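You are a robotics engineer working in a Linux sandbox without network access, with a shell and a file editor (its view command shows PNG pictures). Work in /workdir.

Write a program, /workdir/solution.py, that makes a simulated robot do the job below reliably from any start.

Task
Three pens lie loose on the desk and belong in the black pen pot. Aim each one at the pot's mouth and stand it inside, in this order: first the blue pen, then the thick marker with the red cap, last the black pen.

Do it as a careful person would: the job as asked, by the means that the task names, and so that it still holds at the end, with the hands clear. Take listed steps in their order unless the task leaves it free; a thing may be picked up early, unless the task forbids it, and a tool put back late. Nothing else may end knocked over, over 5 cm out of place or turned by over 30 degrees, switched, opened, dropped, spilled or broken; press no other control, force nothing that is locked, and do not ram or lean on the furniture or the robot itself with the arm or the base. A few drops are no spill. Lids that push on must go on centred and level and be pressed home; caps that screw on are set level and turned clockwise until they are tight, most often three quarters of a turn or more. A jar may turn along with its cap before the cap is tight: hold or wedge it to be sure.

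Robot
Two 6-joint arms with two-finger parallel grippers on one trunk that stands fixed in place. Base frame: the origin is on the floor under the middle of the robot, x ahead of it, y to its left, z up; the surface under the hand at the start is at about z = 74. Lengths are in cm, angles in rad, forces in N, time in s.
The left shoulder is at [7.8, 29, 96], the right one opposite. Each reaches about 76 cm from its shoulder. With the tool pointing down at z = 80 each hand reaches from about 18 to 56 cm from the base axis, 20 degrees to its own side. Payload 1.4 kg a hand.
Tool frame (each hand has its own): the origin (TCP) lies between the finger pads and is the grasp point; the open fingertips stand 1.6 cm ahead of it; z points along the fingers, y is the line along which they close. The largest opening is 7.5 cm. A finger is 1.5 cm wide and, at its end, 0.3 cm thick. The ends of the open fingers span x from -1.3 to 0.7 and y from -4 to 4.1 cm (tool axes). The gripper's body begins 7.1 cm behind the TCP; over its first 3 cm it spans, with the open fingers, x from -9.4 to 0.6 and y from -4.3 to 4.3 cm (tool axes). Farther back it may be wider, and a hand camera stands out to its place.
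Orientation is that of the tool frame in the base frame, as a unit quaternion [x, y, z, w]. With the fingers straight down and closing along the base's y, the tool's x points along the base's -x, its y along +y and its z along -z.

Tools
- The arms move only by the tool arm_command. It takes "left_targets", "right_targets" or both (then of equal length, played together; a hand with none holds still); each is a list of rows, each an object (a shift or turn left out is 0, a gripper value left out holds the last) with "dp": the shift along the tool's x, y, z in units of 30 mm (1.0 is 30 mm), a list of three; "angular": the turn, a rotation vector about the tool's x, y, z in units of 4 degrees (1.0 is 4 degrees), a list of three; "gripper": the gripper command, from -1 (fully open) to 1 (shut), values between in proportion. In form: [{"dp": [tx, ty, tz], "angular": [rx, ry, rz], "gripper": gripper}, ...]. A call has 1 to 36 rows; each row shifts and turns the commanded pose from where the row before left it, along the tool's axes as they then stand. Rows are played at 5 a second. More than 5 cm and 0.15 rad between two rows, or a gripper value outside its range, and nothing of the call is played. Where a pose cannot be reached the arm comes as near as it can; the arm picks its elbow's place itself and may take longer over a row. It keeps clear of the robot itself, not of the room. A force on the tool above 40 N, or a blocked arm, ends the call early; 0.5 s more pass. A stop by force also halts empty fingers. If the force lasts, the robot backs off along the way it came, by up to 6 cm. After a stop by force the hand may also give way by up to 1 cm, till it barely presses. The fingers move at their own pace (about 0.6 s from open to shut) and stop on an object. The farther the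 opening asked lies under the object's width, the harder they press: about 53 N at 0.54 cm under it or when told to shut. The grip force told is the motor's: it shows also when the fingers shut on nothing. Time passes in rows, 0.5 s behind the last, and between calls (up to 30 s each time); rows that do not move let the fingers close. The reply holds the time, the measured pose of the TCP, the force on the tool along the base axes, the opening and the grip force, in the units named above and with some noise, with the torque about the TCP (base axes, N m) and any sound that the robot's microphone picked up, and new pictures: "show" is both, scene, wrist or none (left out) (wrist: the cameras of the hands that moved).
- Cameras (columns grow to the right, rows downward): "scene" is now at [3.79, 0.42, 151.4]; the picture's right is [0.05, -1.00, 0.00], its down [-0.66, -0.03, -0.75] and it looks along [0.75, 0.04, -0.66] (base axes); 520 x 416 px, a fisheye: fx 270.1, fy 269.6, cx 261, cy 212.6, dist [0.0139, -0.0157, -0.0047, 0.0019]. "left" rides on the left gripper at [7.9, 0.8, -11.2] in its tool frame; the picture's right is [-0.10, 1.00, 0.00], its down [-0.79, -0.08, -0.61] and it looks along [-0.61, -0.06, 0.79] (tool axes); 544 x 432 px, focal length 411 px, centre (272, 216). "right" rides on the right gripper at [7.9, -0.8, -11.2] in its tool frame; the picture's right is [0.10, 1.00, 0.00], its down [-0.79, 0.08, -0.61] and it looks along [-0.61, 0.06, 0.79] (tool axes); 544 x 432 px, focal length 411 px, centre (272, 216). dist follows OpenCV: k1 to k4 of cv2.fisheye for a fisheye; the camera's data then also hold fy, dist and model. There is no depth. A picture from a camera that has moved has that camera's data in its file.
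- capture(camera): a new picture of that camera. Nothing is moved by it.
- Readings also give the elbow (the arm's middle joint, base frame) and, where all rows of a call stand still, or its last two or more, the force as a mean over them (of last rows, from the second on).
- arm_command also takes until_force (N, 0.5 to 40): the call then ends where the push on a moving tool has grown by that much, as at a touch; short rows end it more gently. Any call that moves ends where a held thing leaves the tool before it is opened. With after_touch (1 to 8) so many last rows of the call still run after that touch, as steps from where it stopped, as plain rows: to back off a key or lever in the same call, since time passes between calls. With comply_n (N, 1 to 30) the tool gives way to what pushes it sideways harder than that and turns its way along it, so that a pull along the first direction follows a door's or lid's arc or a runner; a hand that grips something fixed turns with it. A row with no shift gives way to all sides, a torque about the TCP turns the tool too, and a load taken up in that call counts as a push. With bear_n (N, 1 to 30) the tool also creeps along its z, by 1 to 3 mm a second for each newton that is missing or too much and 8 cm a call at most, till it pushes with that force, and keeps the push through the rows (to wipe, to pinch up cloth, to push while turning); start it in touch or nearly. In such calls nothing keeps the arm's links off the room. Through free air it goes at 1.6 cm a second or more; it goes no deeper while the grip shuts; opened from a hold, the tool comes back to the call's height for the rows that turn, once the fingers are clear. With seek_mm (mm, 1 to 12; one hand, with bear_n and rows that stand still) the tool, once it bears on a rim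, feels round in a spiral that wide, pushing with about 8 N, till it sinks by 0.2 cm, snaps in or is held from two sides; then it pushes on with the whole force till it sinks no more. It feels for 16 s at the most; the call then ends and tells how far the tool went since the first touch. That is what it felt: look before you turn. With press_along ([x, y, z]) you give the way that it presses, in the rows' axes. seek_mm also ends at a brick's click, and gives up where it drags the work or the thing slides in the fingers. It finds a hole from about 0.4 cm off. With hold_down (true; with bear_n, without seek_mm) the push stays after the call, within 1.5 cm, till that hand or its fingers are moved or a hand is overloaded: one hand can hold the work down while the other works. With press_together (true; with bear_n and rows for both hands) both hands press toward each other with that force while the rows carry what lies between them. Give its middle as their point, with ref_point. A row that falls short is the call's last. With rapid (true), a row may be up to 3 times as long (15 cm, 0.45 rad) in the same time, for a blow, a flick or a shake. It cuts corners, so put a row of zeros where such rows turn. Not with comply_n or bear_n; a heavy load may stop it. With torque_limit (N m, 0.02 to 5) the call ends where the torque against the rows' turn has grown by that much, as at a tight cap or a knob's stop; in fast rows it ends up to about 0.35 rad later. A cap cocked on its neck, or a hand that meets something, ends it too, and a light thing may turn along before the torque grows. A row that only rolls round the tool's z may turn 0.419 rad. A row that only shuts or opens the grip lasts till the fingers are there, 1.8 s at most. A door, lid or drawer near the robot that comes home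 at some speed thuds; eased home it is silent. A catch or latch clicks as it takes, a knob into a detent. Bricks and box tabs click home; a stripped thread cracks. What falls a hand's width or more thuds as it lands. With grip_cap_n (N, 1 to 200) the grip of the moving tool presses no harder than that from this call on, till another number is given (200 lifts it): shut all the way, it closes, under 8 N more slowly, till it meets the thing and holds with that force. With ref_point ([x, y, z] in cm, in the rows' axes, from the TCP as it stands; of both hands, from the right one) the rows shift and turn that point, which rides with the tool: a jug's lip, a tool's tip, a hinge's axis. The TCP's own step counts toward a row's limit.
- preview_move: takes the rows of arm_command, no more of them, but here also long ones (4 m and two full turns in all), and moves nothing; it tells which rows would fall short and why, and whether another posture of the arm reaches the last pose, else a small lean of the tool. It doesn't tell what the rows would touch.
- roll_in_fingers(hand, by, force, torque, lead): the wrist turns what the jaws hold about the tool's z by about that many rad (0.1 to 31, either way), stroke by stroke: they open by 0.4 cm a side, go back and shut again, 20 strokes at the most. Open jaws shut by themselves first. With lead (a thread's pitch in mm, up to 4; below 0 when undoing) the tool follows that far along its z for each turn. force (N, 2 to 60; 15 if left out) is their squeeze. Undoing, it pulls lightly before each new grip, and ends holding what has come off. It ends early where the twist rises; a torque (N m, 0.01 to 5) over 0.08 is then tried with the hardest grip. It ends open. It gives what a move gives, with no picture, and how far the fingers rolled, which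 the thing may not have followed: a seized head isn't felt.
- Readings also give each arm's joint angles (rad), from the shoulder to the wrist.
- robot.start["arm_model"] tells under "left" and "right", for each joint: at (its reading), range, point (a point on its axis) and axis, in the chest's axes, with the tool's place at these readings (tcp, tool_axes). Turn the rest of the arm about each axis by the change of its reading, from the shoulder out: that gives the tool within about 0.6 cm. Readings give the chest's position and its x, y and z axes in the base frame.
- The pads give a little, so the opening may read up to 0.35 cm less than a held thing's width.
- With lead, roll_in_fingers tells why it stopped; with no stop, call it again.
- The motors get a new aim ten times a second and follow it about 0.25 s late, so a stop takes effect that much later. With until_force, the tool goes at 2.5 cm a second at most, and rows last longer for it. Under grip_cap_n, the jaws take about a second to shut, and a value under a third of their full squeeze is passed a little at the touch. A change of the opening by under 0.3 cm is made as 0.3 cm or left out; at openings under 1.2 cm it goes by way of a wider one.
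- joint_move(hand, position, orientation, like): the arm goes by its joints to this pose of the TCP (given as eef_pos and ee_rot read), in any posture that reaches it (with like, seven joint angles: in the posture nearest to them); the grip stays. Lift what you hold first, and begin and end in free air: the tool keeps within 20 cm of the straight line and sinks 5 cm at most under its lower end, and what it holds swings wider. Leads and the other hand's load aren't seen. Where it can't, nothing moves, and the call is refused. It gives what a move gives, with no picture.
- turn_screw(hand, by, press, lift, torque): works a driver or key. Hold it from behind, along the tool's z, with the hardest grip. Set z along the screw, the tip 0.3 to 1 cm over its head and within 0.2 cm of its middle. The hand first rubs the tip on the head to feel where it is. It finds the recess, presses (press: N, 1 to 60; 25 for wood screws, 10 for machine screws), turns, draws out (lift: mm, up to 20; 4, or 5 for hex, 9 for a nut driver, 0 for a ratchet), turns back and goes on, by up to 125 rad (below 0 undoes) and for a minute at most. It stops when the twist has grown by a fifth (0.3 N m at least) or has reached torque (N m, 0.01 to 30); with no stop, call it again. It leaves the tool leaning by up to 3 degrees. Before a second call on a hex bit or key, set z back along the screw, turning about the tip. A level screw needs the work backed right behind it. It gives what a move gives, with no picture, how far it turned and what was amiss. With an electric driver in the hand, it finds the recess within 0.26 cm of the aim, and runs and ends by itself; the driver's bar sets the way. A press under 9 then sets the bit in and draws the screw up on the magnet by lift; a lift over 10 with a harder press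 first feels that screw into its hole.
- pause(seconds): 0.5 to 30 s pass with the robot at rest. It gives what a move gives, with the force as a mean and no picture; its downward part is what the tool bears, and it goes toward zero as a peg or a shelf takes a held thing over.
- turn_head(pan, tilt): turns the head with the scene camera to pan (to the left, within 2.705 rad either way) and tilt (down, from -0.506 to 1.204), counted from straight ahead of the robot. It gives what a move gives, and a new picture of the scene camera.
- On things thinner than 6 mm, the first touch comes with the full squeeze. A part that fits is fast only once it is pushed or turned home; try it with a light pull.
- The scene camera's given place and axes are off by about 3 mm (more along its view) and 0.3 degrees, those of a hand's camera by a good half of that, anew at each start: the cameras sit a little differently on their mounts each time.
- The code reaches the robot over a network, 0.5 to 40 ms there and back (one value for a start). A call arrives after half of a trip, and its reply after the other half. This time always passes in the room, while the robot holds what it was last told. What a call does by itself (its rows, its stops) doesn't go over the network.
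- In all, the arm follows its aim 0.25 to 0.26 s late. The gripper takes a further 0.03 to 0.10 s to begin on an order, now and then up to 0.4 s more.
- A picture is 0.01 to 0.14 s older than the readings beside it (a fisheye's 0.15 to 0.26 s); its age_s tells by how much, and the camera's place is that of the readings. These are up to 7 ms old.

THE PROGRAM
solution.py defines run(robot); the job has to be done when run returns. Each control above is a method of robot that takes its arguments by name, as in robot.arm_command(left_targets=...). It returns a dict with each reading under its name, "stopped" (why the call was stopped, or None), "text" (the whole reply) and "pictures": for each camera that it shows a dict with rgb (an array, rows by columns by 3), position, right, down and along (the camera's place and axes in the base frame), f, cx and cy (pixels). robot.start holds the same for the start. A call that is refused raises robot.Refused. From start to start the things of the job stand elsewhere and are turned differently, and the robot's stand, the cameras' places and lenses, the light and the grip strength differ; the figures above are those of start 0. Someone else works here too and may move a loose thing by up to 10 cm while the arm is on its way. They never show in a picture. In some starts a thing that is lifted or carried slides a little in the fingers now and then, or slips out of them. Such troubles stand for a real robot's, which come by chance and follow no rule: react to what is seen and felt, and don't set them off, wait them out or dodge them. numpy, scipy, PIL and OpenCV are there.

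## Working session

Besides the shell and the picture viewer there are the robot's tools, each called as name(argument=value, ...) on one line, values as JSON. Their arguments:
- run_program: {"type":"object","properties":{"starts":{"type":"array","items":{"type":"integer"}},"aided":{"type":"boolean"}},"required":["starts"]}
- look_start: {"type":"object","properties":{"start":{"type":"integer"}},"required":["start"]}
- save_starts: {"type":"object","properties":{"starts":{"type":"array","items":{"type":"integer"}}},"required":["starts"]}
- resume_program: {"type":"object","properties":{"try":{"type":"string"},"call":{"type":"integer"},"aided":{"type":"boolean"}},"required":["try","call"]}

Start 0 reads:
t: 0.0
left_eef_pos: [30.15, 14.38, 102.83]
left_ee_rot: [0.002, 1.0, 0.002, 0.004]
left_contact_force: [-0.6, -0.4, -1.3]
left_torque: [-0.04, -0.02, 0.0]
left_opening: 7.5
left_finger_force: 0.0
left_joint angles: [0.504, 0.218, 0.0, 1.388, 1.531, 1.576, 0.501]
left_elbow: [12.8, 26.3, 121.79]
right_eef_pos: [26.95, -45.2, 102.86]
right_ee_rot: [0.003, 1.0, -0.003, 0.002]
right_contact_force: [0.3, -0.5, 0.3]
right_torque: [0.01, 0.02, -0.03]
right_opening: 7.5
right_finger_force: 0.1
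right_joint angles: [-0.539, 0.099, 0.0, 1.525, 1.51, 1.574, -0.532]
right_elbow: [10.0, -32.39, 122.26]
chest position: [0.0, 0.0, 95.99]
chest axes: [[1.0, -0.0002, 0.0], [0.0002, 1.0, 0.0], [0.0, 0.0, 1.0]]
head pan, tilt: [0.051, 0.724]
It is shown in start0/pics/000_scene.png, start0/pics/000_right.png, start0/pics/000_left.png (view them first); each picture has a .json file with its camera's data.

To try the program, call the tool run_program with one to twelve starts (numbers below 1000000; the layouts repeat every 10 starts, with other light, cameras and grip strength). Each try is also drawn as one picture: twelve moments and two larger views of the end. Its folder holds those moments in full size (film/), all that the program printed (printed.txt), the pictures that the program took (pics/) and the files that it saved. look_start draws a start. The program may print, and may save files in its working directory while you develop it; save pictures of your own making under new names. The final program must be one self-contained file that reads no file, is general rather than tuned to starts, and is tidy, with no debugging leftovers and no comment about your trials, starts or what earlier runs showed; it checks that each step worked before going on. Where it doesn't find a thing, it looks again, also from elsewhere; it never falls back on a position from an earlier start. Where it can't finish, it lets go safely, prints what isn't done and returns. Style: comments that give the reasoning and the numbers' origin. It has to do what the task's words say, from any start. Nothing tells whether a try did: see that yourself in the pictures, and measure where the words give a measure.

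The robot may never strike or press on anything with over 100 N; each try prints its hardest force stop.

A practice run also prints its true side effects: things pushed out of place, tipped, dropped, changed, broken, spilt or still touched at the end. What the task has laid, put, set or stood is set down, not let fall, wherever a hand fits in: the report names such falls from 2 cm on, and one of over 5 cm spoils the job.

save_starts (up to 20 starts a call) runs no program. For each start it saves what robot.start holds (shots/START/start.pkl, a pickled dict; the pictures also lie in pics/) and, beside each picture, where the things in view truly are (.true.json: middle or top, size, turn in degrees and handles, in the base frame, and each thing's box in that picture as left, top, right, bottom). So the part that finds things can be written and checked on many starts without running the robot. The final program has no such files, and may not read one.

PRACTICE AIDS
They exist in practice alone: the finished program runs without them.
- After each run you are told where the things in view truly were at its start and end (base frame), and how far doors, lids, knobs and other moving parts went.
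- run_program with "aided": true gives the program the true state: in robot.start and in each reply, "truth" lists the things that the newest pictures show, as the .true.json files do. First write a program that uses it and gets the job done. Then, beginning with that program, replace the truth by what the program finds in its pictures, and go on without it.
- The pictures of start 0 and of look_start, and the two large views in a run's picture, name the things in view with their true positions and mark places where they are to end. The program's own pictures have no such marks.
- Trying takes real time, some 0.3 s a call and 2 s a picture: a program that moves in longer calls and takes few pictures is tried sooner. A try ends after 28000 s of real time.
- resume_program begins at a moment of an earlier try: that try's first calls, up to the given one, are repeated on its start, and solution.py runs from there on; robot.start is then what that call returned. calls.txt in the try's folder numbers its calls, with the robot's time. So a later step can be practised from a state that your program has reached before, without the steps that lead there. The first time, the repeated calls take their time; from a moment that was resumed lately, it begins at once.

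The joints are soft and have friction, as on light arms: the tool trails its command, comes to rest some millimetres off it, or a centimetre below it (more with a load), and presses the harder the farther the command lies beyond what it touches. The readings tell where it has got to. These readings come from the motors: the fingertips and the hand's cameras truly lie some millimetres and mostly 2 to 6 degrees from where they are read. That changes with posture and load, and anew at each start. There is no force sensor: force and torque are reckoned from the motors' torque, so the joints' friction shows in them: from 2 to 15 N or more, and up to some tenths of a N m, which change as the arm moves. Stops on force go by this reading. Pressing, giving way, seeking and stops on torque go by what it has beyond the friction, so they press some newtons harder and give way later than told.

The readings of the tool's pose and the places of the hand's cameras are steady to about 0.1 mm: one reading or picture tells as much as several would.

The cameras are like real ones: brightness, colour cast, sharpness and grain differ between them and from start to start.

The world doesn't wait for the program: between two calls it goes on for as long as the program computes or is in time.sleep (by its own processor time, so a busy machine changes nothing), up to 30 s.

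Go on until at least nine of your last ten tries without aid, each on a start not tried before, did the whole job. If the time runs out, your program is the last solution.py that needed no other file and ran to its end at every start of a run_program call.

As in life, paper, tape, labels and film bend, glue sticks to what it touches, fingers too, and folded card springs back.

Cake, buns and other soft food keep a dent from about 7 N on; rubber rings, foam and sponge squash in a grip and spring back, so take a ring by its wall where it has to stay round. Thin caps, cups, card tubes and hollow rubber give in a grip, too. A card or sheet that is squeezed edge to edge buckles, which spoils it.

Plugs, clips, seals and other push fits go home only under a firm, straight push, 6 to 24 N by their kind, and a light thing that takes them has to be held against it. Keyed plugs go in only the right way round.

```bash
cd /workdir; ls -laR . | head -50; for f in start0/pics/*.json; do echo $f; cat $f; echo; done; nproc; free -g; python3 -c "import cv2, scipy, numpy; print(cv2.__version__, scipy.__version__, numpy.__version__)"; pip list 2>/dev/null
```

```text
.:
total 16
drwxr-xr-x  4 agent agent 4096 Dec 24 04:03 .
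drwxr-xr-x 22 root  root  4096 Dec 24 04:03 ..
drwxr-xr-x  2 agent agent 4096 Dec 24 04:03 pics
drwxr-xr-x  3 agent agent 4096 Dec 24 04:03 start0

./pics:
total 8
drwxr-xr-x 2 agent agent 4096 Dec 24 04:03 .
drwxr-xr-x 4 agent agent 4096 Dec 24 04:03 ..

./start0:
total 12
drwxr-xr-x 3 agent agent 4096 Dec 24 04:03 .
drwxr-xr-x 4 agent agent 4096 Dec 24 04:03 ..
drwxr-xr-x 2 agent agent 4096 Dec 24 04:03 pics

./start0/pics:
total 796
drwxr-xr-x 2 agent agent   4096 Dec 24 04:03 .
drwxr-xr-x 3 agent agent   4096 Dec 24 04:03 ..
-rw-r--r-- 1 agent agent    197 Jan  1  1970 000_left.json
-rw-r--r-- 1 agent agent 280266 Jan  1  1970 000_left.png
-rw-r--r-- 1 agent agent    195 Jan  1  1970 000_right.json
-rw-r--r-- 1 agent agent 260646 Jan  1  1970 000_right.png
-rw-r--r-- 1 agent agent    268 Jan  1  1970 000_scene.json
-rw-r--r-- 1 agent agent 248191 Jan  1  1970 000_scene.png
start0/pics/000_left.json
{"position": [22.27, 15.06, 113.99], "right": [0.1023, 0.9948, 0.0046], "down": [0.7823, -0.0833, 0.6172], "along": [0.6144, -0.0596, -0.7868], "f": 411.2, "cx": 272.0, "cy": 216.0, "age_s": 0.055}
start0/pics/000_right.json
{"position": [19.02, -45.81, 114.16], "right": [-0.0898, 0.996, -0.0053], "down": [0.785, 0.0741, 0.615], "along": [0.6129, 0.0511, -0.7885], "f": 411.2, "cx": 272.0, "cy": 216.0, "age_s": 0.037}
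start0/pics/000_scene.json
{"position": [3.79, 0.42, 151.4], "right": [0.0498, -0.9988, 0.0], "down": [-0.662, -0.033, -0.7488], "along": [0.7478, 0.0373, -0.6628], "f": 270.1, "cx": 261.0, "cy": 212.6, "fy": 269.6, "dist": [0.0139, -0.0157, -0.0047, 0.0019], "model": "fisheye", "age_s": 0.221}
2
               total        used        free      shared  buff/cache   available
Mem:               3           0           3           0           0           3
Swap:              0           0           0
4.12.0 1.16.1 2.3.5
```

View /workdir/start0/pics/000_scene.png

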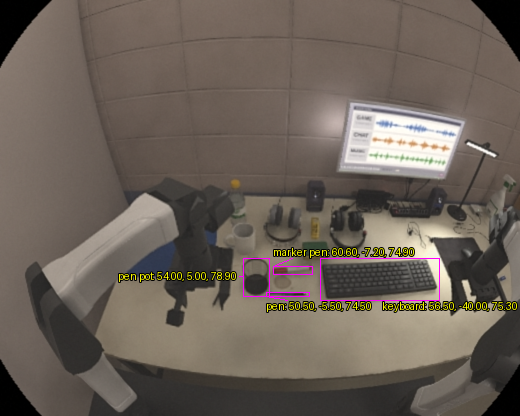

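View /workdir/start0/pics/000_right.png

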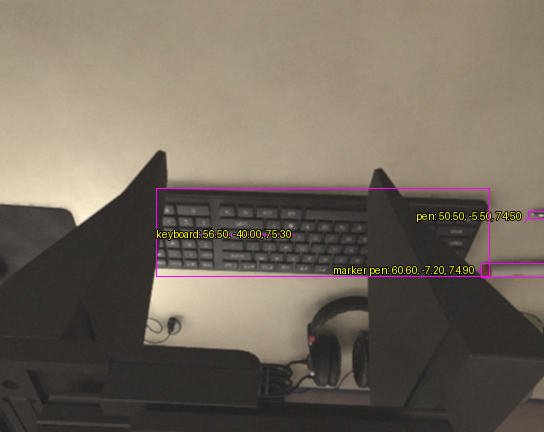

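View /workdir/start0/pics/000_left.png

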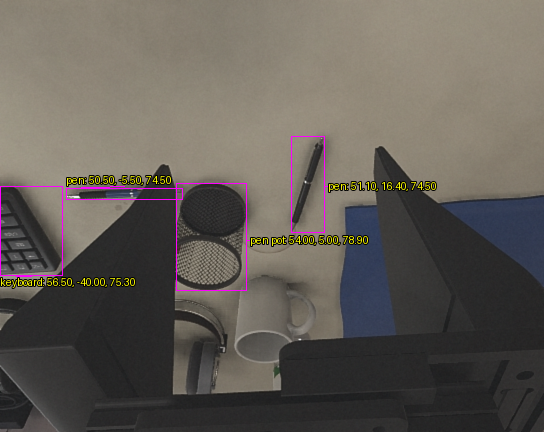

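save_starts(starts=[0,1,2,3,4,5,6,7,8,9,10,11,12,13,14,15,16,17,18,19])

```text
shots/0: start.pkl, pics/000_scene.true.json, pics/000_right.true.json, pics/000_left.true.json
shots/1: start.pkl, pics/000_scene.true.json, pics/000_right.true.json, pics/000_left.true.json
shots/2: start.pkl, pics/000_scene.true.json, pics/000_right.true.json, pics/000_left.true.json
shots/3: start.pkl, pics/000_scene.true.json, pics/000_right.true.json, pics/000_left.true.json
shots/4: start.pkl, pics/000_scene.true.json, pics/000_right.true.json, pics/000_left.true.json
shots/5: start.pkl, pics/000_scene.true.json, pics/000_right.true.json, pics/000_left.true.json
shots/6: start.pkl, pics/000_scene.true.json, pics/000_right.true.json, pics/000_left.true.json
shots/7: start.pkl, pics/000_scene.true.json, pics/000_right.true.json, pics/000_left.true.json
shots/8: start.pkl, pics/000_scene.true.json, pics/000_right.true.json, pics/000_left.true.json
shots/9: start.pkl, pics/000_scene.true.json, pics/000_right.true.json, pics/000_left.true.json
shots/10: start.pkl, pics/000_scene.true.json, pics/000_right.true.json, pics/000_left.true.json
shots/11: start.pkl, pics/000_scene.true.json, pics/000_right.true.json, pics/000_left.true.json
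shots/12: start.pkl, pics/000_scene.true.json, pics/000_right.true.json, pics/000_left.true.json
shots/13: start.pkl, pics/000_scene.true.json, pics/000_right.true.json, pics/000_left.true.json
shots/14: start.pkl, pics/000_scene.true.json, pics/000_right.true.json, pics/000_left.true.json
shots/15: start.pkl, pics/000_scene.true.json, pics/000_right.true.json, pics/000_left.true.json
shots/16: start.pkl, pics/000_scene.true.json, pics/000_right.true.json, pics/000_left.true.json
shots/17: start.pkl, pics/000_scene.true.json, pics/000_right.true.json, pics/000_left.true.json
shots/18: start.pkl, pics/000_scene.true.json, pics/000_right.true.json, pics/000_left.true.json
shots/19: start.pkl, pics/000_scene.true.json, pics/000_right.true.json, pics/000_left.true.json
```

```bash
cd /workdir; ls shots/0 shots/0/pics; cat shots/0/pics/*.true.json; python3 -c "
import pickle
d=pickle.load(open('shots/0/start.pkl','rb'))
for k,v in d.items():
    if k=='pictures':
        for c,p in v.items(): print(c,{a:(b if a!='rgb' else b.shape) for a,b in p.items()})
    else: print(k,repr(v))
"
```

```text
shots/0:
pics
start.pkl

shots/0/pics:
000_left.json
000_left.png
000_left.true.json
000_right.json
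000_right.png
000_right.true.json
000_scene.json
000_scene.png
000_scene.true.json
{"time_s": 0.0, "things": [{"name": "pen", "centre": [50.5, -5.5, 74.5], "size": [14.2, 1.2, 1.0], "yaw": -90.0, "tilt": 0, "foot_top_z": [74.0, 75.0], "box": [66, 188, 182, 199]}, {"name": "pen pot", "centre": [54.0, 5.0, 78.9], "size": [8.0, 8.0, 9.8], "yaw": -90.0, "tilt": 0, "foot_top_z": [74.0, 83.8], "box": [176, 183, 246, 290]}, {"name": "marker pen", "centre": [60.6, -7.2, 74.9], "size": [13.5, 2.0, 1.8], "yaw": 99.0, "tilt": 0, "foot_top_z": [74.0, 75.8]}, {"name": "pen", "centre": [51.1, 16.4, 74.5], "size": [14.2, 1.2, 1.0], "yaw": -15.0, "tilt": 0, "foot_top_z": [74.0, 75.0], "box": [291, 136, 324, 232]}, {"name": "keyboard", "centre": [56.5, -40.0, 75.3], "size": [44.0, 13.5, 2.6], "yaw": -88.0, "tilt": 0, "foot_top_z": [74.0, 76.6], "box": [0, 186, 62, 275]}]}{"time_s": 0.0, "things": [{"name": "pen", "centre": [50.5, -5.5, 74.5], "size": [14.2, 1.2, 1.0], "yaw": -90.0, "tilt": 0, "foot_top_z": [74.0, 75.0], "box": [528, 211, 544, 218]}, {"name": "pen pot", "centre": [54.0, 5.0, 78.9], "size": [8.0, 8.0, 9.8], "yaw": -90.0, "tilt": 0, "foot_top_z": [74.0, 83.8]}, {"name": "marker pen", "centre": [60.6, -7.2, 74.9], "size": [13.5, 2.0, 1.8], "yaw": 99.0, "tilt": 0, "foot_top_z": [74.0, 75.8], "box": [481, 263, 544, 277]}, {"name": "pen", "centre": [51.1, 16.4, 74.5], "size": [14.2, 1.2, 1.0], "yaw": -15.0, "tilt": 0, "foot_top_z": [74.0, 75.0]}, {"name": "keyboard", "centre": [56.5, -40.0, 75.3], "size": [44.0, 13.5, 2.6], "yaw": -88.0, "tilt": 0, "foot_top_z": [74.0, 76.6], "box": [156, 188, 489, 276]}]}{"time_s": 0.0, "things": [{"name": "pen", "centre": [50.5, -5.5, 74.5], "size": [14.2, 1.2, 1.0], "yaw": -90.0, "tilt": 0, "foot_top_z": [74.0, 75.0], "box": [266, 292, 309,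 296]}, {"name": "pen pot", "centre": [54.0, 5.0, 78.9], "size": [8.0, 8.0, 9.8], "yaw": -90.0, "tilt": 0, "foot_top_z": [74.0, 83.8], "box": [243, 258, 269, 296]}, {"name": "marker pen", "centre": [60.6, -7.2, 74.9], "size": [13.5, 2.0, 1.8], "yaw": 99.0, "tilt": 0, "foot_top_z": [74.0, 75.8], "box": [273, 266, 312, 274]}, {"name": "pen", "centre": [51.1, 16.4, 74.5], "size": [14.2, 1.2, 1.0], "yaw": -15.0, "tilt": 0, "foot_top_z": [74.0, 75.0]}, {"name": "keyboard", "centre": [56.5, -40.0, 75.3], "size": [44.0, 13.5, 2.6], "yaw": -88.0, "tilt": 0, "foot_top_z": [74.0, 76.6], "box": [320, 258, 439, 300]}]}stopped None
text 't: 0.0\nleft_eef_pos: [30.15, 14.38, 102.83]\nleft_ee_rot: [0.002, 1.0, 0.002, 0.004]\nleft_contact_force: [-0.6, -0.4, -1.3]\nleft_torque: [-0.04, -0.02, 0.0]\nleft_opening: 7.5\nleft_finger_force: 0.0\nleft_joint angles: [0.504, 0.218, 0.0, 1.388, 1.531, 1.576, 0.501]\nleft_elbow: [12.8, 26.3, 121.79]\nright_eef_pos: [26.95, -45.2, 102.86]\nright_ee_rot: [0.003, 1.0, -0.003, 0.002]\nright_contact_force: [0.3, -0.5, 0.3]\nright_torque: [0.01, 0.02, -0.03]\nright_opening: 7.5\nright_finger_force: 0.1\nright_joint angles: [-0.539, 0.099, 0.0, 1.525, 1.51, 1.574, -0.532]\nright_elbow: [10.0, -32.39, 122.26]\nchest position: [0.0, 0.0, 95.99]\nchest axes: [[1.0, -0.0002, 0.0], [0.0002, 1.0, 0.0], [0.0, 0.0, 1.0]]\nhead pan, tilt: [0.051, 0.724]'
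t 0.0
left_eef_pos [30.15, 14.38, 102.83]
left_ee_rot [0.002, 1.0, 0.002, 0.004]
left_contact_force [-0.6, -0.4, -1.3]
left_torque [-0.04, -0.02, 0.0]
left_opening 7.5
left_finger_force 0.0
left_joint angles [0.504, 0.218, 0.0, 1.388, 1.531, 1.576, 0.501]
left_elbow [12.8, 26.3, 121.79]
right_eef_pos [26.95, -45.2, 102.86]
right_ee_rot [0.003, 1.0, -0.003, 0.002]
right_contact_force [0.3, -0.5, 0.3]
right_torque [0.01, 0.02, -0.03]
right_opening 7.5
right_finger_force 0.1
right_joint angles [-0.539, 0.099, 0.0, 1.525, 1.51, 1.574, -0.532]
right_elbow [10.0, -32.39, 122.26]
chest position [0.0, 0.0, 95.99]
chest axes [[1.0, -0.0002, 0.0], [0.0002, 1.0, 0.0], [0.0, 0.0, 1.0]]
head pan, tilt [0.051, 0.724]
scene {'position': array([  3.79,   0.42, 151.4 ]), 'right': array([ 0.0498, -0.9988,  0.    ]), 'down': array([-0.662 , -0.033 , -0.7488]), 'along': array([ 0.7478,  0.0373, -0.6628]), 'f': 270.1, 'cx': 261.0, 'cy': 212.6, 'fy': 269.6, 'dist': array([ 0.0139, -0.0157, -0.0047,  0.0019]), 'model': 'fisheye', 'age_s': 0.221, 'rgb': (416, 520, 3)}
right {'position': array([ 19.02, -45.81, 114.16]), 'right': array([-0.0898,  0.996 , -0.0053]), 'down': array([0.785 , 0.0741, 0.615 ]), 'along': array([ 0.6129,  0.0511, -0.7885]), 'f': 411.2, 'cx': 272.0, 'cy': 216.0, 'age_s': 0.037, 'rgb': (432, 544, 3)}
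left {'position': array([ 22.27,  15.06, 113.99]), 'right': array([0.1023, 0.9948, 0.0046]), 'down': array([ 0.7823, -0.0833,  0.6172]), 'along': array([ 0.6144, -0.0596, -0.7868]), 'f': 411.2, 'cx': 272.0, 'cy': 216.0, 'age_s': 0.055, 'rgb': (432, 544, 3)}
arm_model {'left': {'at': [0.5037, 0.21886, 0.0, 1.38789, 1.53013, 1.57656, 0.50056], 'range': [[-2.58309, 3.01942], [-1.53589, 2.05949], [0.0, 0.0], [0.03491, 3.05433], [-1.53589, 1.53589], [0.03491, 3.10669], [-2.05949, 2.05949]], 'point': [[6.0, 30.0, -4.09], [7.75, 29.03, 0.0], [7.75, 29.03, 0.0], [12.77, 26.26, 25.77], [34.4, 14.34, 30.88], [37.89, 12.42, 23.5], [34.46, 14.34, 19.95]], 'axis': [[0.0, 0.0, -1.0], [0.4827, 0.8758, 0.0], [0.0, 0.0, 0.0], [0.4827, 0.8758, 0.0], [0.4827, 0.8758, 0.0], [0.8758, -0.4827, 0.0046], [-0.0068, -0.0028, 1.0]], 'slides': [False, False, False, False, False, False, False], 'tcp': [30.15, 14.39, 6.82], 'tool_axes': [[-1.0, 0.0033, -0.0068], [0.0033, 1.0, 0.0028], [0.0068, 0.0028, -1.0]]}, 'right': {'at': [-0.53896, 0.09948, 0.0, 1.52577, 1.50988, 1.57376, -0.5325], 'range': [[-2.58309, 3.01942], [-1.53589, 2.05949], [0.0, 0.0], [0.03491, 3.05433], [-1.53589, 1.53589], [0.03491, 3.10669], [-2.05949, 2.05949]], 'point': [[6.0, -30.0, -4.09], [7.72, -31.02, 0.0], [7.72, -31.02, 0.0], [9.97, -32.37, 26.27], [31.24, -45.09, 30.93], [34.67, -47.15, 23.55], [31.3, -45.14, 20.0]], 'axis': [[0.0, 0.0, 1.0], [0.5133, 0.8582, 0.0], [0.0, 0.0, 0.0], [0.5133, 0.8582, 0.0], [0.5133, 0.8582, 0.0], [-0.8582, 0.5133, -0.0065], [0.0041, -0.0058, -1.0]], 'slides': [False, False, False, False, False, False, False], 'tcp': [26.95, -45.19, 6.88], 'tool_axes': [[-1.0, 0.0065, -0.0041], [0.0065, 1.0, -0.0058], [0.0041, -0.0058, -1.0]]}}
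```

```bash
cd /workdir; mkdir -p dev; cat > dev/mont.py <<'E'
import pickle,numpy as np,cv2
for name,rng in (('a',range(0,4)),('b',range(4,8)),('c',range(8,12))):
    rows=[]
    for s in rng:
        d=pickle.load(open(f'shots/{s}/start.pkl','rb'))
        ims=[cv2.resize(d['pictures'][c]['rgb'],(544,432)) for c in ('left','scene','right')]
        r=np.hstack(ims).copy(); cv2.putText(r,str(s),(5,25),0,0.9,(255,255,0),2)
        rows.append(r)
    cv2.imwrite(f'dev/m_{name}.png',np.vstack(rows)[:,:,::-1])
E
python3 dev/mont.py; python3 -c "
import pickle,json,numpy as np
for s in range(20):
    d=pickle.load(open(f'shots/{s}/start.pkl','rb'))
    print(s,d['left_eef_pos'],d['right_eef_pos'],[v for k,v in d.items() if 'head' in k or 'chest pos' in k])
    T={}
    for c in ('scene','left','right'):
        j=json.load(open(f'shots/{s}/pics/000_{c}.true.json'))
        for t in (j if isinstance(j,list) else j['things']):
            t=dict(t); t.pop('box',None); T[json.dumps(t)]=1
    for t in T: print('   ',t)
"
```

```text
0 [30.15, 14.38, 102.83] [26.95, -45.2, 102.86] [[0.0, 0.0, 95.99], [0.051, 0.724]]
    {"name": "pen", "centre": [50.5, -5.5, 74.5], "size": [14.2, 1.2, 1.0], "yaw": -90.0, "tilt": 0, "foot_top_z": [74.0, 75.0]}
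    {"name": "pen pot", "centre": [54.0, 5.0, 78.9], "size": [8.0, 8.0, 9.8], "yaw": -90.0, "tilt": 0, "foot_top_z": [74.0, 83.8]}
    {"name": "marker pen", "centre": [60.6, -7.2, 74.9], "size": [13.5, 2.0, 1.8], "yaw": 99.0, "tilt": 0, "foot_top_z": [74.0, 75.8]}
    {"name": "pen", "centre": [51.1, 16.4, 74.5], "size": [14.2, 1.2, 1.0], "yaw": -15.0, "tilt": 0, "foot_top_z": [74.0, 75.0]}
    {"name": "keyboard", "centre": [56.5, -40.0, 75.3], "size": [44.0, 13.5, 2.6], "yaw": -88.0, "tilt": 0, "foot_top_z": [74.0, 76.6]}
1 [30.03, 14.44, 102.86] [25.56, -46.83, 102.71] [[-0.02, -0.01, 95.99], [0.157, 0.728]]
    {"name": "pen", "centre": [54.8, -12.4, 74.5], "size": [14.2, 1.2, 1.0], "yaw": -108.0, "tilt": 0, "foot_top_z": [74.0, 75.0]}
    {"name": "pen pot", "centre": [63.1, -1.5, 78.9], "size": [8.0, 8.0, 9.8], "yaw": 92.0, "tilt": 0, "foot_top_z": [74.0, 83.8]}
    {"name": "marker pen", "centre": [66.1, -10.2, 74.9], "size": [13.5, 2.0, 1.8], "yaw": -13.0, "tilt": 0, "foot_top_z": [74.0, 75.8]}
    {"name": "pen", "centre": [58.0, 14.8, 74.5], "size": [14.2, 1.2, 1.0], "yaw": 177.0, "tilt": 0, "foot_top_z": [74.0, 75.0]}
2 [25.77, 9.29, 102.88] [25.28, -46.84, 102.65] [[0.01, 0.01, 96.0], [0.047, 1.19]]
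    {"name": "pen", "centre": [47.5, -9.6, 74.5], "size": [14.2, 1.2, 1.0], "yaw": 157.0, "tilt": 0, "foot_top_z": [74.0, 75.0]}
    {"name": "pen pot", "centre": [54.0, 0.0, 78.9], "size": [8.0, 8.0, 9.8], "yaw": -90.0, "tilt": 0, "foot_top_z": [74.0, 83.8]}
    {"name": "marker pen", "centre": [58.5, -13.5, 74.9], "size": [13.5, 2.0, 1.8], "yaw": -90.0, "tilt": 0, "foot_top_z": [74.0, 75.8]}
    {"name": "pen", "centre": [50.5, 13.5, 74.5], "size": [14.2, 1.2, 1.0], "yaw": -90.0, "tilt": 0, "foot_top_z": [74.0, 75.0]}
    {"name": "keyboard", "centre": [56.5, -45.0, 75.3], "size": [44.0, 13.5, 2.6], "yaw": -88.0, "tilt": 0, "foot_top_z": [74.0, 76.6]}
3 [25.94, 8.12, 102.88] [29.06, -16.0, 102.88] [[-0.0, -0.0, 96.0], [-0.625, 1.086]]
    {"name": "pen", "centre": [50.5, -15.5, 74.5], "size": [14.2, 1.2, 1.0], "yaw": -90.0, "tilt": 0, "foot_top_z": [74.0, 75.0]}
    {"name": "pen pot", "centre": [54.0, -5.0, 78.9], "size": [8.0, 8.0, 9.8], "yaw": -90.0, "tilt": 0, "foot_top_z": [74.0, 83.8]}
    {"name": "marker pen", "centre": [59.6, -14.7, 74.9], "size": [13.5, 2.0, 1.8], "yaw": -148.0, "tilt": 0, "foot_top_z": [74.0, 75.8]}
    {"name": "pen", "centre": [48.1, 9.3, 74.5], "size": [14.2, 1.2, 1.0], "yaw": 69.0, "tilt": 0, "foot_top_z": [74.0, 75.0]}
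4 [29.9, 14.65, 102.9] [30.32, -14.76, 102.9] [[0.0, -0.01, 96.02], [0.096, 0.625]]
    {"name": "pen", "centre": [55.5, -10.5, 74.5], "size": [14.2, 1.2, 1.0], "yaw": -90.0, "tilt": 0, "foot_top_z": [74.0, 75.0]}
    {"name": "pen pot", "centre": [59.0, 0.0, 78.9], "size": [8.0, 8.0, 9.8], "yaw": -90.0, "tilt": 0, "foot_top_z": [74.0, 83.8]}
    {"name": "marker pen", "centre": [65.2, -11.6, 74.9], "size": [13.5, 2.0, 1.8], "yaw": -16.0, "tilt": 0, "foot_top_z": [74.0, 75.8]}
    {"name": "pen", "centre": [56.3, 12.6, 74.5], "size": [14.2, 1.2, 1.0], "yaw": -19.0, "tilt": 0, "foot_top_z": [74.0, 75.0]}
5 [30.05, 15.37, 102.92] [25.59, -8.99, 102.88] [[-0.01, -0.0, 96.01], [0.705, 0.798]]
    {"name": "pen", "centre": [42.4, -1.2, 74.5], "size": [14.2, 1.2, 1.0], "yaw": 89.0, "tilt": 0, "foot_top_z": [74.0, 75.0]}
    {"name": "pen pot", "centre": [49.8, 5.3, 78.9], "size": [8.0, 8.0, 9.8], "yaw": 169.0, "tilt": 0, "foot_top_z": [74.0, 83.8]}
    {"name": "marker pen", "centre": [52.7, -3.5, 74.9], "size": [13.5, 2.0, 1.8], "yaw": 11.0, "tilt": 0, "foot_top_z": [74.0, 75.8]}
    {"name": "pen", "centre": [49.1, 20.0, 74.5], "size": [14.2, 1.2, 1.0], "yaw": -177.0, "tilt": 0, "foot_top_z": [74.0, 75.0]}
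    {"name": "mug", "centre": [65.0, 12.0, 78.7], "size": [11.6, 7.8, 9.5], "yaw": 110.0, "tilt": 0, "foot_top_z": [74.0, 83.5], "handles": [[63.2, 17.0, 79.5]]}
6 [25.87, 9.07, 102.88] [25.24, -47.08, 102.66] [[0.0, -0.0, 96.01], [-0.108, 1.201]]
    {"name": "pen", "centre": [48.2, -10.3, 74.5], "size": [14.2, 1.2, 1.0], "yaw": -39.0, "tilt": 0, "foot_top_z": [74.0, 75.0]}
    {"name": "pen pot", "centre": [54.0, 0.0, 78.9], "size": [8.0, 8.0, 9.8], "yaw": -90.0, "tilt": 0, "foot_top_z": [74.0, 83.8]}
    {"name": "marker pen", "centre": [59.6, -13.7, 74.9], "size": [13.5, 2.0, 1.8], "yaw": 88.0, "tilt": 0, "foot_top_z": [74.0, 75.8]}
    {"name": "pen", "centre": [48.2, 12.9, 74.5], "size": [14.2, 1.2, 1.0], "yaw": -175.0, "tilt": 0, "foot_top_z": [74.0, 75.0]}
    {"name": "keyboard", "centre": [56.5, -45.0, 75.3], "size": [44.0, 13.5, 2.6], "yaw": -88.0, "tilt": 0, "foot_top_z": [74.0, 76.6]}
7 [25.89, 8.39, 102.89] [28.72, -16.74, 102.93] [[-0.0, -0.0, 95.99], [0.473, 0.728]]
    {"name": "pen", "centre": [45.5, -10.5, 74.5], "size": [14.2, 1.2, 1.0], "yaw": -90.0, "tilt": 0, "foot_top_z": [74.0, 75.0]}
    {"name": "pen pot", "centre": [49.0, 0.0, 78.9], "size": [8.0, 8.0, 9.8], "yaw": -90.0, "tilt": 0, "foot_top_z": [74.0, 83.8]}
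    {"name": "marker pen", "centre": [55.1, -10.9, 74.9], "size": [13.5, 2.0, 1.8], "yaw": 14.0, "tilt": 0, "foot_top_z": [74.0, 75.8]}
    {"name": "pen", "centre": [43.5, 14.5, 74.5], "size": [14.2, 1.2, 1.0], "yaw": -80.0, "tilt": 0, "foot_top_z": [74.0, 75.0]}
    {"name": "sponge", "centre": [63.8, -21.0, 75.6], "corners": [[67.1, -25.3, 74.3], [66.5, -16.3, 74.3], [60.5, -16.7, 74.3], [61.1, -25.7, 75.7]], "top_z": 77.2}
8 [25.79, 8.63, 102.9] [29.95, -15.32, 102.93] [[0.01, -0.01, 96.0], [-0.667, 1.143]]
    {"name": "pen", "centre": [50.5, -15.5, 74.5], "size": [14.2, 1.2, 1.0], "yaw": -90.0, "tilt": 0, "foot_top_z": [74.0, 75.0]}
    {"name": "pen pot", "centre": [54.0, -5.0, 78.9], "size": [8.0, 8.0, 9.8], "yaw": -90.0, "tilt": 0, "foot_top_z": [74.0, 83.8]}
    {"name": "marker pen", "centre": [58.3, -17.5, 74.9], "size": [13.5, 2.0, 1.8], "yaw": -104.0, "tilt": 0, "foot_top_z": [74.0, 75.8]}
    {"name": "pen", "centre": [47.6, 7.5, 74.5], "size": [14.2, 1.2, 1.0], "yaw": -56.0, "tilt": 0, "foot_top_z": [74.0, 75.0]}
9 [30.37, 30.2, 102.72] [25.31, -47.09, 102.69] [[0.01, -0.01, 96.0], [-0.024, 1.201]]
    {"name": "pen", "centre": [49.5, -10.6, 74.5], "size": [14.2, 1.2, 1.0], "yaw": -38.0, "tilt": 0, "foot_top_z": [74.0, 75.0]}
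    {"name": "pen pot", "centre": [54.0, 0.0, 78.9], "size": [8.0, 8.0, 9.8], "yaw": -90.0, "tilt": 0, "foot_top_z": [74.0, 83.8]}
    {"name": "marker pen", "centre": [58.5, -13.5, 74.9], "size": [13.5, 2.0, 1.8], "yaw": -90.0, "tilt": 0, "foot_top_z": [74.0, 75.8]}
    {"name": "pen", "centre": [47.9, 12.7, 74.5], "size": [14.2, 1.2, 1.0], "yaw": -92.0, "tilt": 0, "foot_top_z": [74.0, 75.0]}
    {"name": "keyboard", "centre": [56.5, -45.0, 75.3], "size": [44.0, 13.5, 2.6], "yaw": -88.0, "tilt": 0, "foot_top_z": [74.0, 76.6]}
10 [24.99, 11.17, 102.89] [24.67, -11.71, 102.89] [[-0.0, -0.0, 96.0], [-0.031, 0.7]]
    {"name": "pen", "centre": [50.5, -5.5, 74.5], "size": [14.2, 1.2, 1.0], "yaw": -90.0, "tilt": 0, "foot_top_z": [74.0, 75.0]}
    {"name": "pen pot", "centre": [54.0, 5.0, 78.9], "size": [8.0, 8.0, 9.8], "yaw": -90.0, "tilt": 0, "foot_top_z": [74.0, 83.8]}
    {"name": "marker pen", "centre": [60.6, -7.2, 74.9], "size": [13.5, 2.0, 1.8], "yaw": 99.0, "tilt": 0, "foot_top_z": [74.0, 75.8]}
    {"name": "pen", "centre": [51.1, 16.4, 74.5], "size": [14.2, 1.2, 1.0], "yaw": -15.0, "tilt": 0, "foot_top_z": [74.0, 75.0]}
11 [25.11, 10.98, 102.88] [29.23, -16.88, 103.22] [[-0.0, -0.0, 96.02], [0.461, 0.627]]
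    {"name": "pen", "centre": [54.8, -12.4, 74.5], "size": [14.2, 1.2, 1.0], "yaw": -108.0, "tilt": 0, "foot_top_z": [74.0, 75.0]}
    {"name": "pen pot", "centre": [63.1, -1.5, 78.9], "size": [8.0, 8.0, 9.8], "yaw": 92.0, "tilt": 0, "foot_top_z": [74.0, 83.8]}
    {"name": "marker pen", "centre": [66.1, -10.2, 74.9], "size": [13.5, 2.0, 1.8], "yaw": -13.0, "tilt": 0, "foot_top_z": [74.0, 75.8]}
    {"name": "pen", "centre": [58.0, 14.8, 74.5], "size": [14.2, 1.2, 1.0], "yaw": 177.0, "tilt": 0, "foot_top_z": [74.0, 75.0]}
12 [25.37, 9.82, 102.95] [25.27, -46.8, 102.85] [[-0.0, -0.01, 96.0], [0.288, 1.201]]
    {"name": "pen", "centre": [47.5, -9.6, 74.5], "size": [14.2, 1.2, 1.0], "yaw": 157.0, "tilt": 0, "foot_top_z": [74.0, 75.0]}
    {"name": "pen pot", "centre": [54.0, 0.0, 78.9], "size": [8.0, 8.0, 9.8], "yaw": -90.0, "tilt": 0, "foot_top_z": [74.0, 83.8]}
    {"name": "marker pen", "centre": [58.5, -13.5, 74.9], "size": [13.5, 2.0, 1.8], "yaw": -90.0, "tilt": 0, "foot_top_z": [74.0, 75.8]}
    {"name": "pen", "centre": [50.5, 13.5, 74.5], "size": [14.2, 1.2, 1.0], "yaw": -90.0, "tilt": 0, "foot_top_z": [74.0, 75.0]}
    {"name": "keyboard", "centre": [56.5, -45.0, 75.3], "size": [44.0, 13.5, 2.6], "yaw": -88.0, "tilt": 0, "foot_top_z": [74.0, 76.6]}
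13 [30.66, 29.85, 102.8] [26.96, -19.35, 102.88] [[0.01, -0.0, 95.98], [-0.316, 1.14]]
    {"name": "pen", "centre": [50.5, -15.5, 74.5], "size": [14.2, 1.2, 1.0], "yaw": -90.0, "tilt": 0, "foot_top_z": [74.0, 75.0]}
    {"name": "pen pot", "centre": [54.0, -5.0, 78.9], "size": [8.0, 8.0, 9.8], "yaw": -90.0, "tilt": 0, "foot_top_z": [74.0, 83.8]}
    {"name": "marker pen", "centre": [59.6, -14.7, 74.9], "size": [13.5, 2.0, 1.8], "yaw": -148.0, "tilt": 0, "foot_top_z": [74.0, 75.8]}
    {"name": "pen", "centre": [48.1, 9.3, 74.5], "size": [14.2, 1.2, 1.0], "yaw": 69.0, "tilt": 0, "foot_top_z": [74.0, 75.0]}
14 [25.04, 10.87, 102.93] [25.48, -46.83, 102.64] [[0.01, -0.0, 96.0], [0.55, 0.801]]
    {"name": "pen", "centre": [55.5, -10.5, 74.5], "size": [14.2, 1.2, 1.0], "yaw": -90.0, "tilt": 0, "foot_top_z": [74.0, 75.0]}
    {"name": "pen pot", "centre": [59.0, 0.0, 78.9], "size": [8.0, 8.0, 9.8], "yaw": -90.0, "tilt": 0, "foot_top_z": [74.0, 83.8]}
    {"name": "marker pen", "centre": [65.2, -11.6, 74.9], "size": [13.5, 2.0, 1.8], "yaw": -16.0, "tilt": 0, "foot_top_z": [74.0, 75.8]}
    {"name": "pen", "centre": [56.3, 12.6, 74.5], "size": [14.2, 1.2, 1.0], "yaw": -19.0, "tilt": 0, "foot_top_z": [74.0, 75.0]}
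15 [28.23, 17.82, 102.99] [26.01, -8.35, 102.76] [[-0.01, -0.01, 96.01], [-0.428, 1.11]]
    {"name": "pen", "centre": [42.4, -1.2, 74.5], "size": [14.2, 1.2, 1.0], "yaw": 89.0, "tilt": 0, "foot_top_z": [74.0, 75.0]}
    {"name": "pen pot", "centre": [49.8, 5.3, 78.9], "size": [8.0, 8.0, 9.8], "yaw": 169.0, "tilt": 0, "foot_top_z": [74.0, 83.8]}
    {"name": "marker pen", "centre": [52.7, -3.5, 74.9], "size": [13.5, 2.0, 1.8], "yaw": 11.0, "tilt": 0, "foot_top_z": [74.0, 75.8]}
    {"name": "pen", "centre": [49.1, 20.0, 74.5], "size": [14.2, 1.2, 1.0], "yaw": -177.0, "tilt": 0, "foot_top_z": [74.0, 75.0]}
16 [25.69, 9.56, 102.92] [29.85, -14.94, 102.9] [[-0.0, 0.0, 95.99], [-0.222, 0.66]]
    {"name": "pen", "centre": [48.2, -10.3, 74.5], "size": [14.2, 1.2, 1.0], "yaw": -39.0, "tilt": 0, "foot_top_z": [74.0, 75.0]}
    {"name": "pen pot", "centre": [54.0, 0.0, 78.9], "size": [8.0, 8.0, 9.8], "yaw": -90.0, "tilt": 0, "foot_top_z": [74.0, 83.8]}
    {"name": "marker pen", "centre": [59.6, -13.7, 74.9], "size": [13.5, 2.0, 1.8], "yaw": 88.0, "tilt": 0, "foot_top_z": [74.0, 75.8]}
    {"name": "pen", "centre": [48.2, 12.9, 74.5], "size": [14.2, 1.2, 1.0], "yaw": -175.0, "tilt": 0, "foot_top_z": [74.0, 75.0]}
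17 [25.34, 9.93, 102.99] [25.58, -46.65, 102.7] [[-0.01, -0.0, 95.99], [0.185, 0.834]]
    {"name": "pen", "centre": [45.5, -10.5, 74.5], "size": [14.2, 1.2, 1.0], "yaw": -90.0, "tilt": 0, "foot_top_z": [74.0, 75.0]}
    {"name": "pen pot", "centre": [49.0, 0.0, 78.9], "size": [8.0, 8.0, 9.8], "yaw": -90.0, "tilt": 0, "foot_top_z": [74.0, 83.8]}
    {"name": "marker pen", "centre": [55.1, -10.9, 74.9], "size": [13.5, 2.0, 1.8], "yaw": 14.0, "tilt": 0, "foot_top_z": [74.0, 75.8]}
    {"name": "pen", "centre": [43.5, 14.5, 74.5], "size": [14.2, 1.2, 1.0], "yaw": -80.0, "tilt": 0, "foot_top_z": [74.0, 75.0]}
    {"name": "keyboard", "centre": [51.5, -45.0, 75.3], "size": [44.0, 13.5, 2.6], "yaw": -88.0, "tilt": 0, "foot_top_z": [74.0, 76.6]}
18 [25.94, 8.34, 102.86] [27.85, -18.58, 102.92] [[-0.02, 0.0, 95.98], [-0.534, 0.752]]
    {"name": "pen", "centre": [50.5, -15.5, 74.5], "size": [14.2, 1.2, 1.0], "yaw": -90.0, "tilt": 0, "foot_top_z": [74.0, 75.0]}
    {"name": "pen pot", "centre": [54.0, -5.0, 78.9], "size": [8.0, 8.0, 9.8], "yaw": -90.0, "tilt": 0, "foot_top_z": [74.0, 83.8]}
    {"name": "marker pen", "centre": [58.3, -17.5, 74.9], "size": [13.5, 2.0, 1.8], "yaw": -104.0, "tilt": 0, "foot_top_z": [74.0, 75.8]}
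    {"name": "pen", "centre": [47.6, 7.5, 74.5], "size": [14.2, 1.2, 1.0], "yaw": -56.0, "tilt": 0, "foot_top_z": [74.0, 75.0]}
19 [24.93, 10.77, 102.89] [25.29, -47.1, 102.71] [[0.0, -0.03, 96.0], [-0.065, 0.658]]
    {"name": "pen", "centre": [49.5, -10.6, 74.5], "size": [14.2, 1.2, 1.0], "yaw": -38.0, "tilt": 0, "foot_top_z": [74.0, 75.0]}
    {"name": "pen pot", "centre": [54.0, 0.0, 78.9], "size": [8.0, 8.0, 9.8], "yaw": -90.0, "tilt": 0, "foot_top_z": [74.0, 83.8]}
    {"name": "marker pen", "centre": [58.5, -13.5, 74.9], "size": [13.5, 2.0, 1.8], "yaw": -90.0, "tilt": 0, "foot_top_z": [74.0, 75.8]}
    {"name": "pen", "centre": [47.9, 12.7, 74.5], "size": [14.2, 1.2, 1.0], "yaw": -92.0, "tilt": 0, "foot_top_z": [74.0, 75.0]}
    {"name": "keyboard", "centre": [56.5, -45.0, 75.3], "size": [44.0, 13.5, 2.6], "yaw": -88.0, "tilt": 0, "foot_top_z": [74.0, 76.6]}
```

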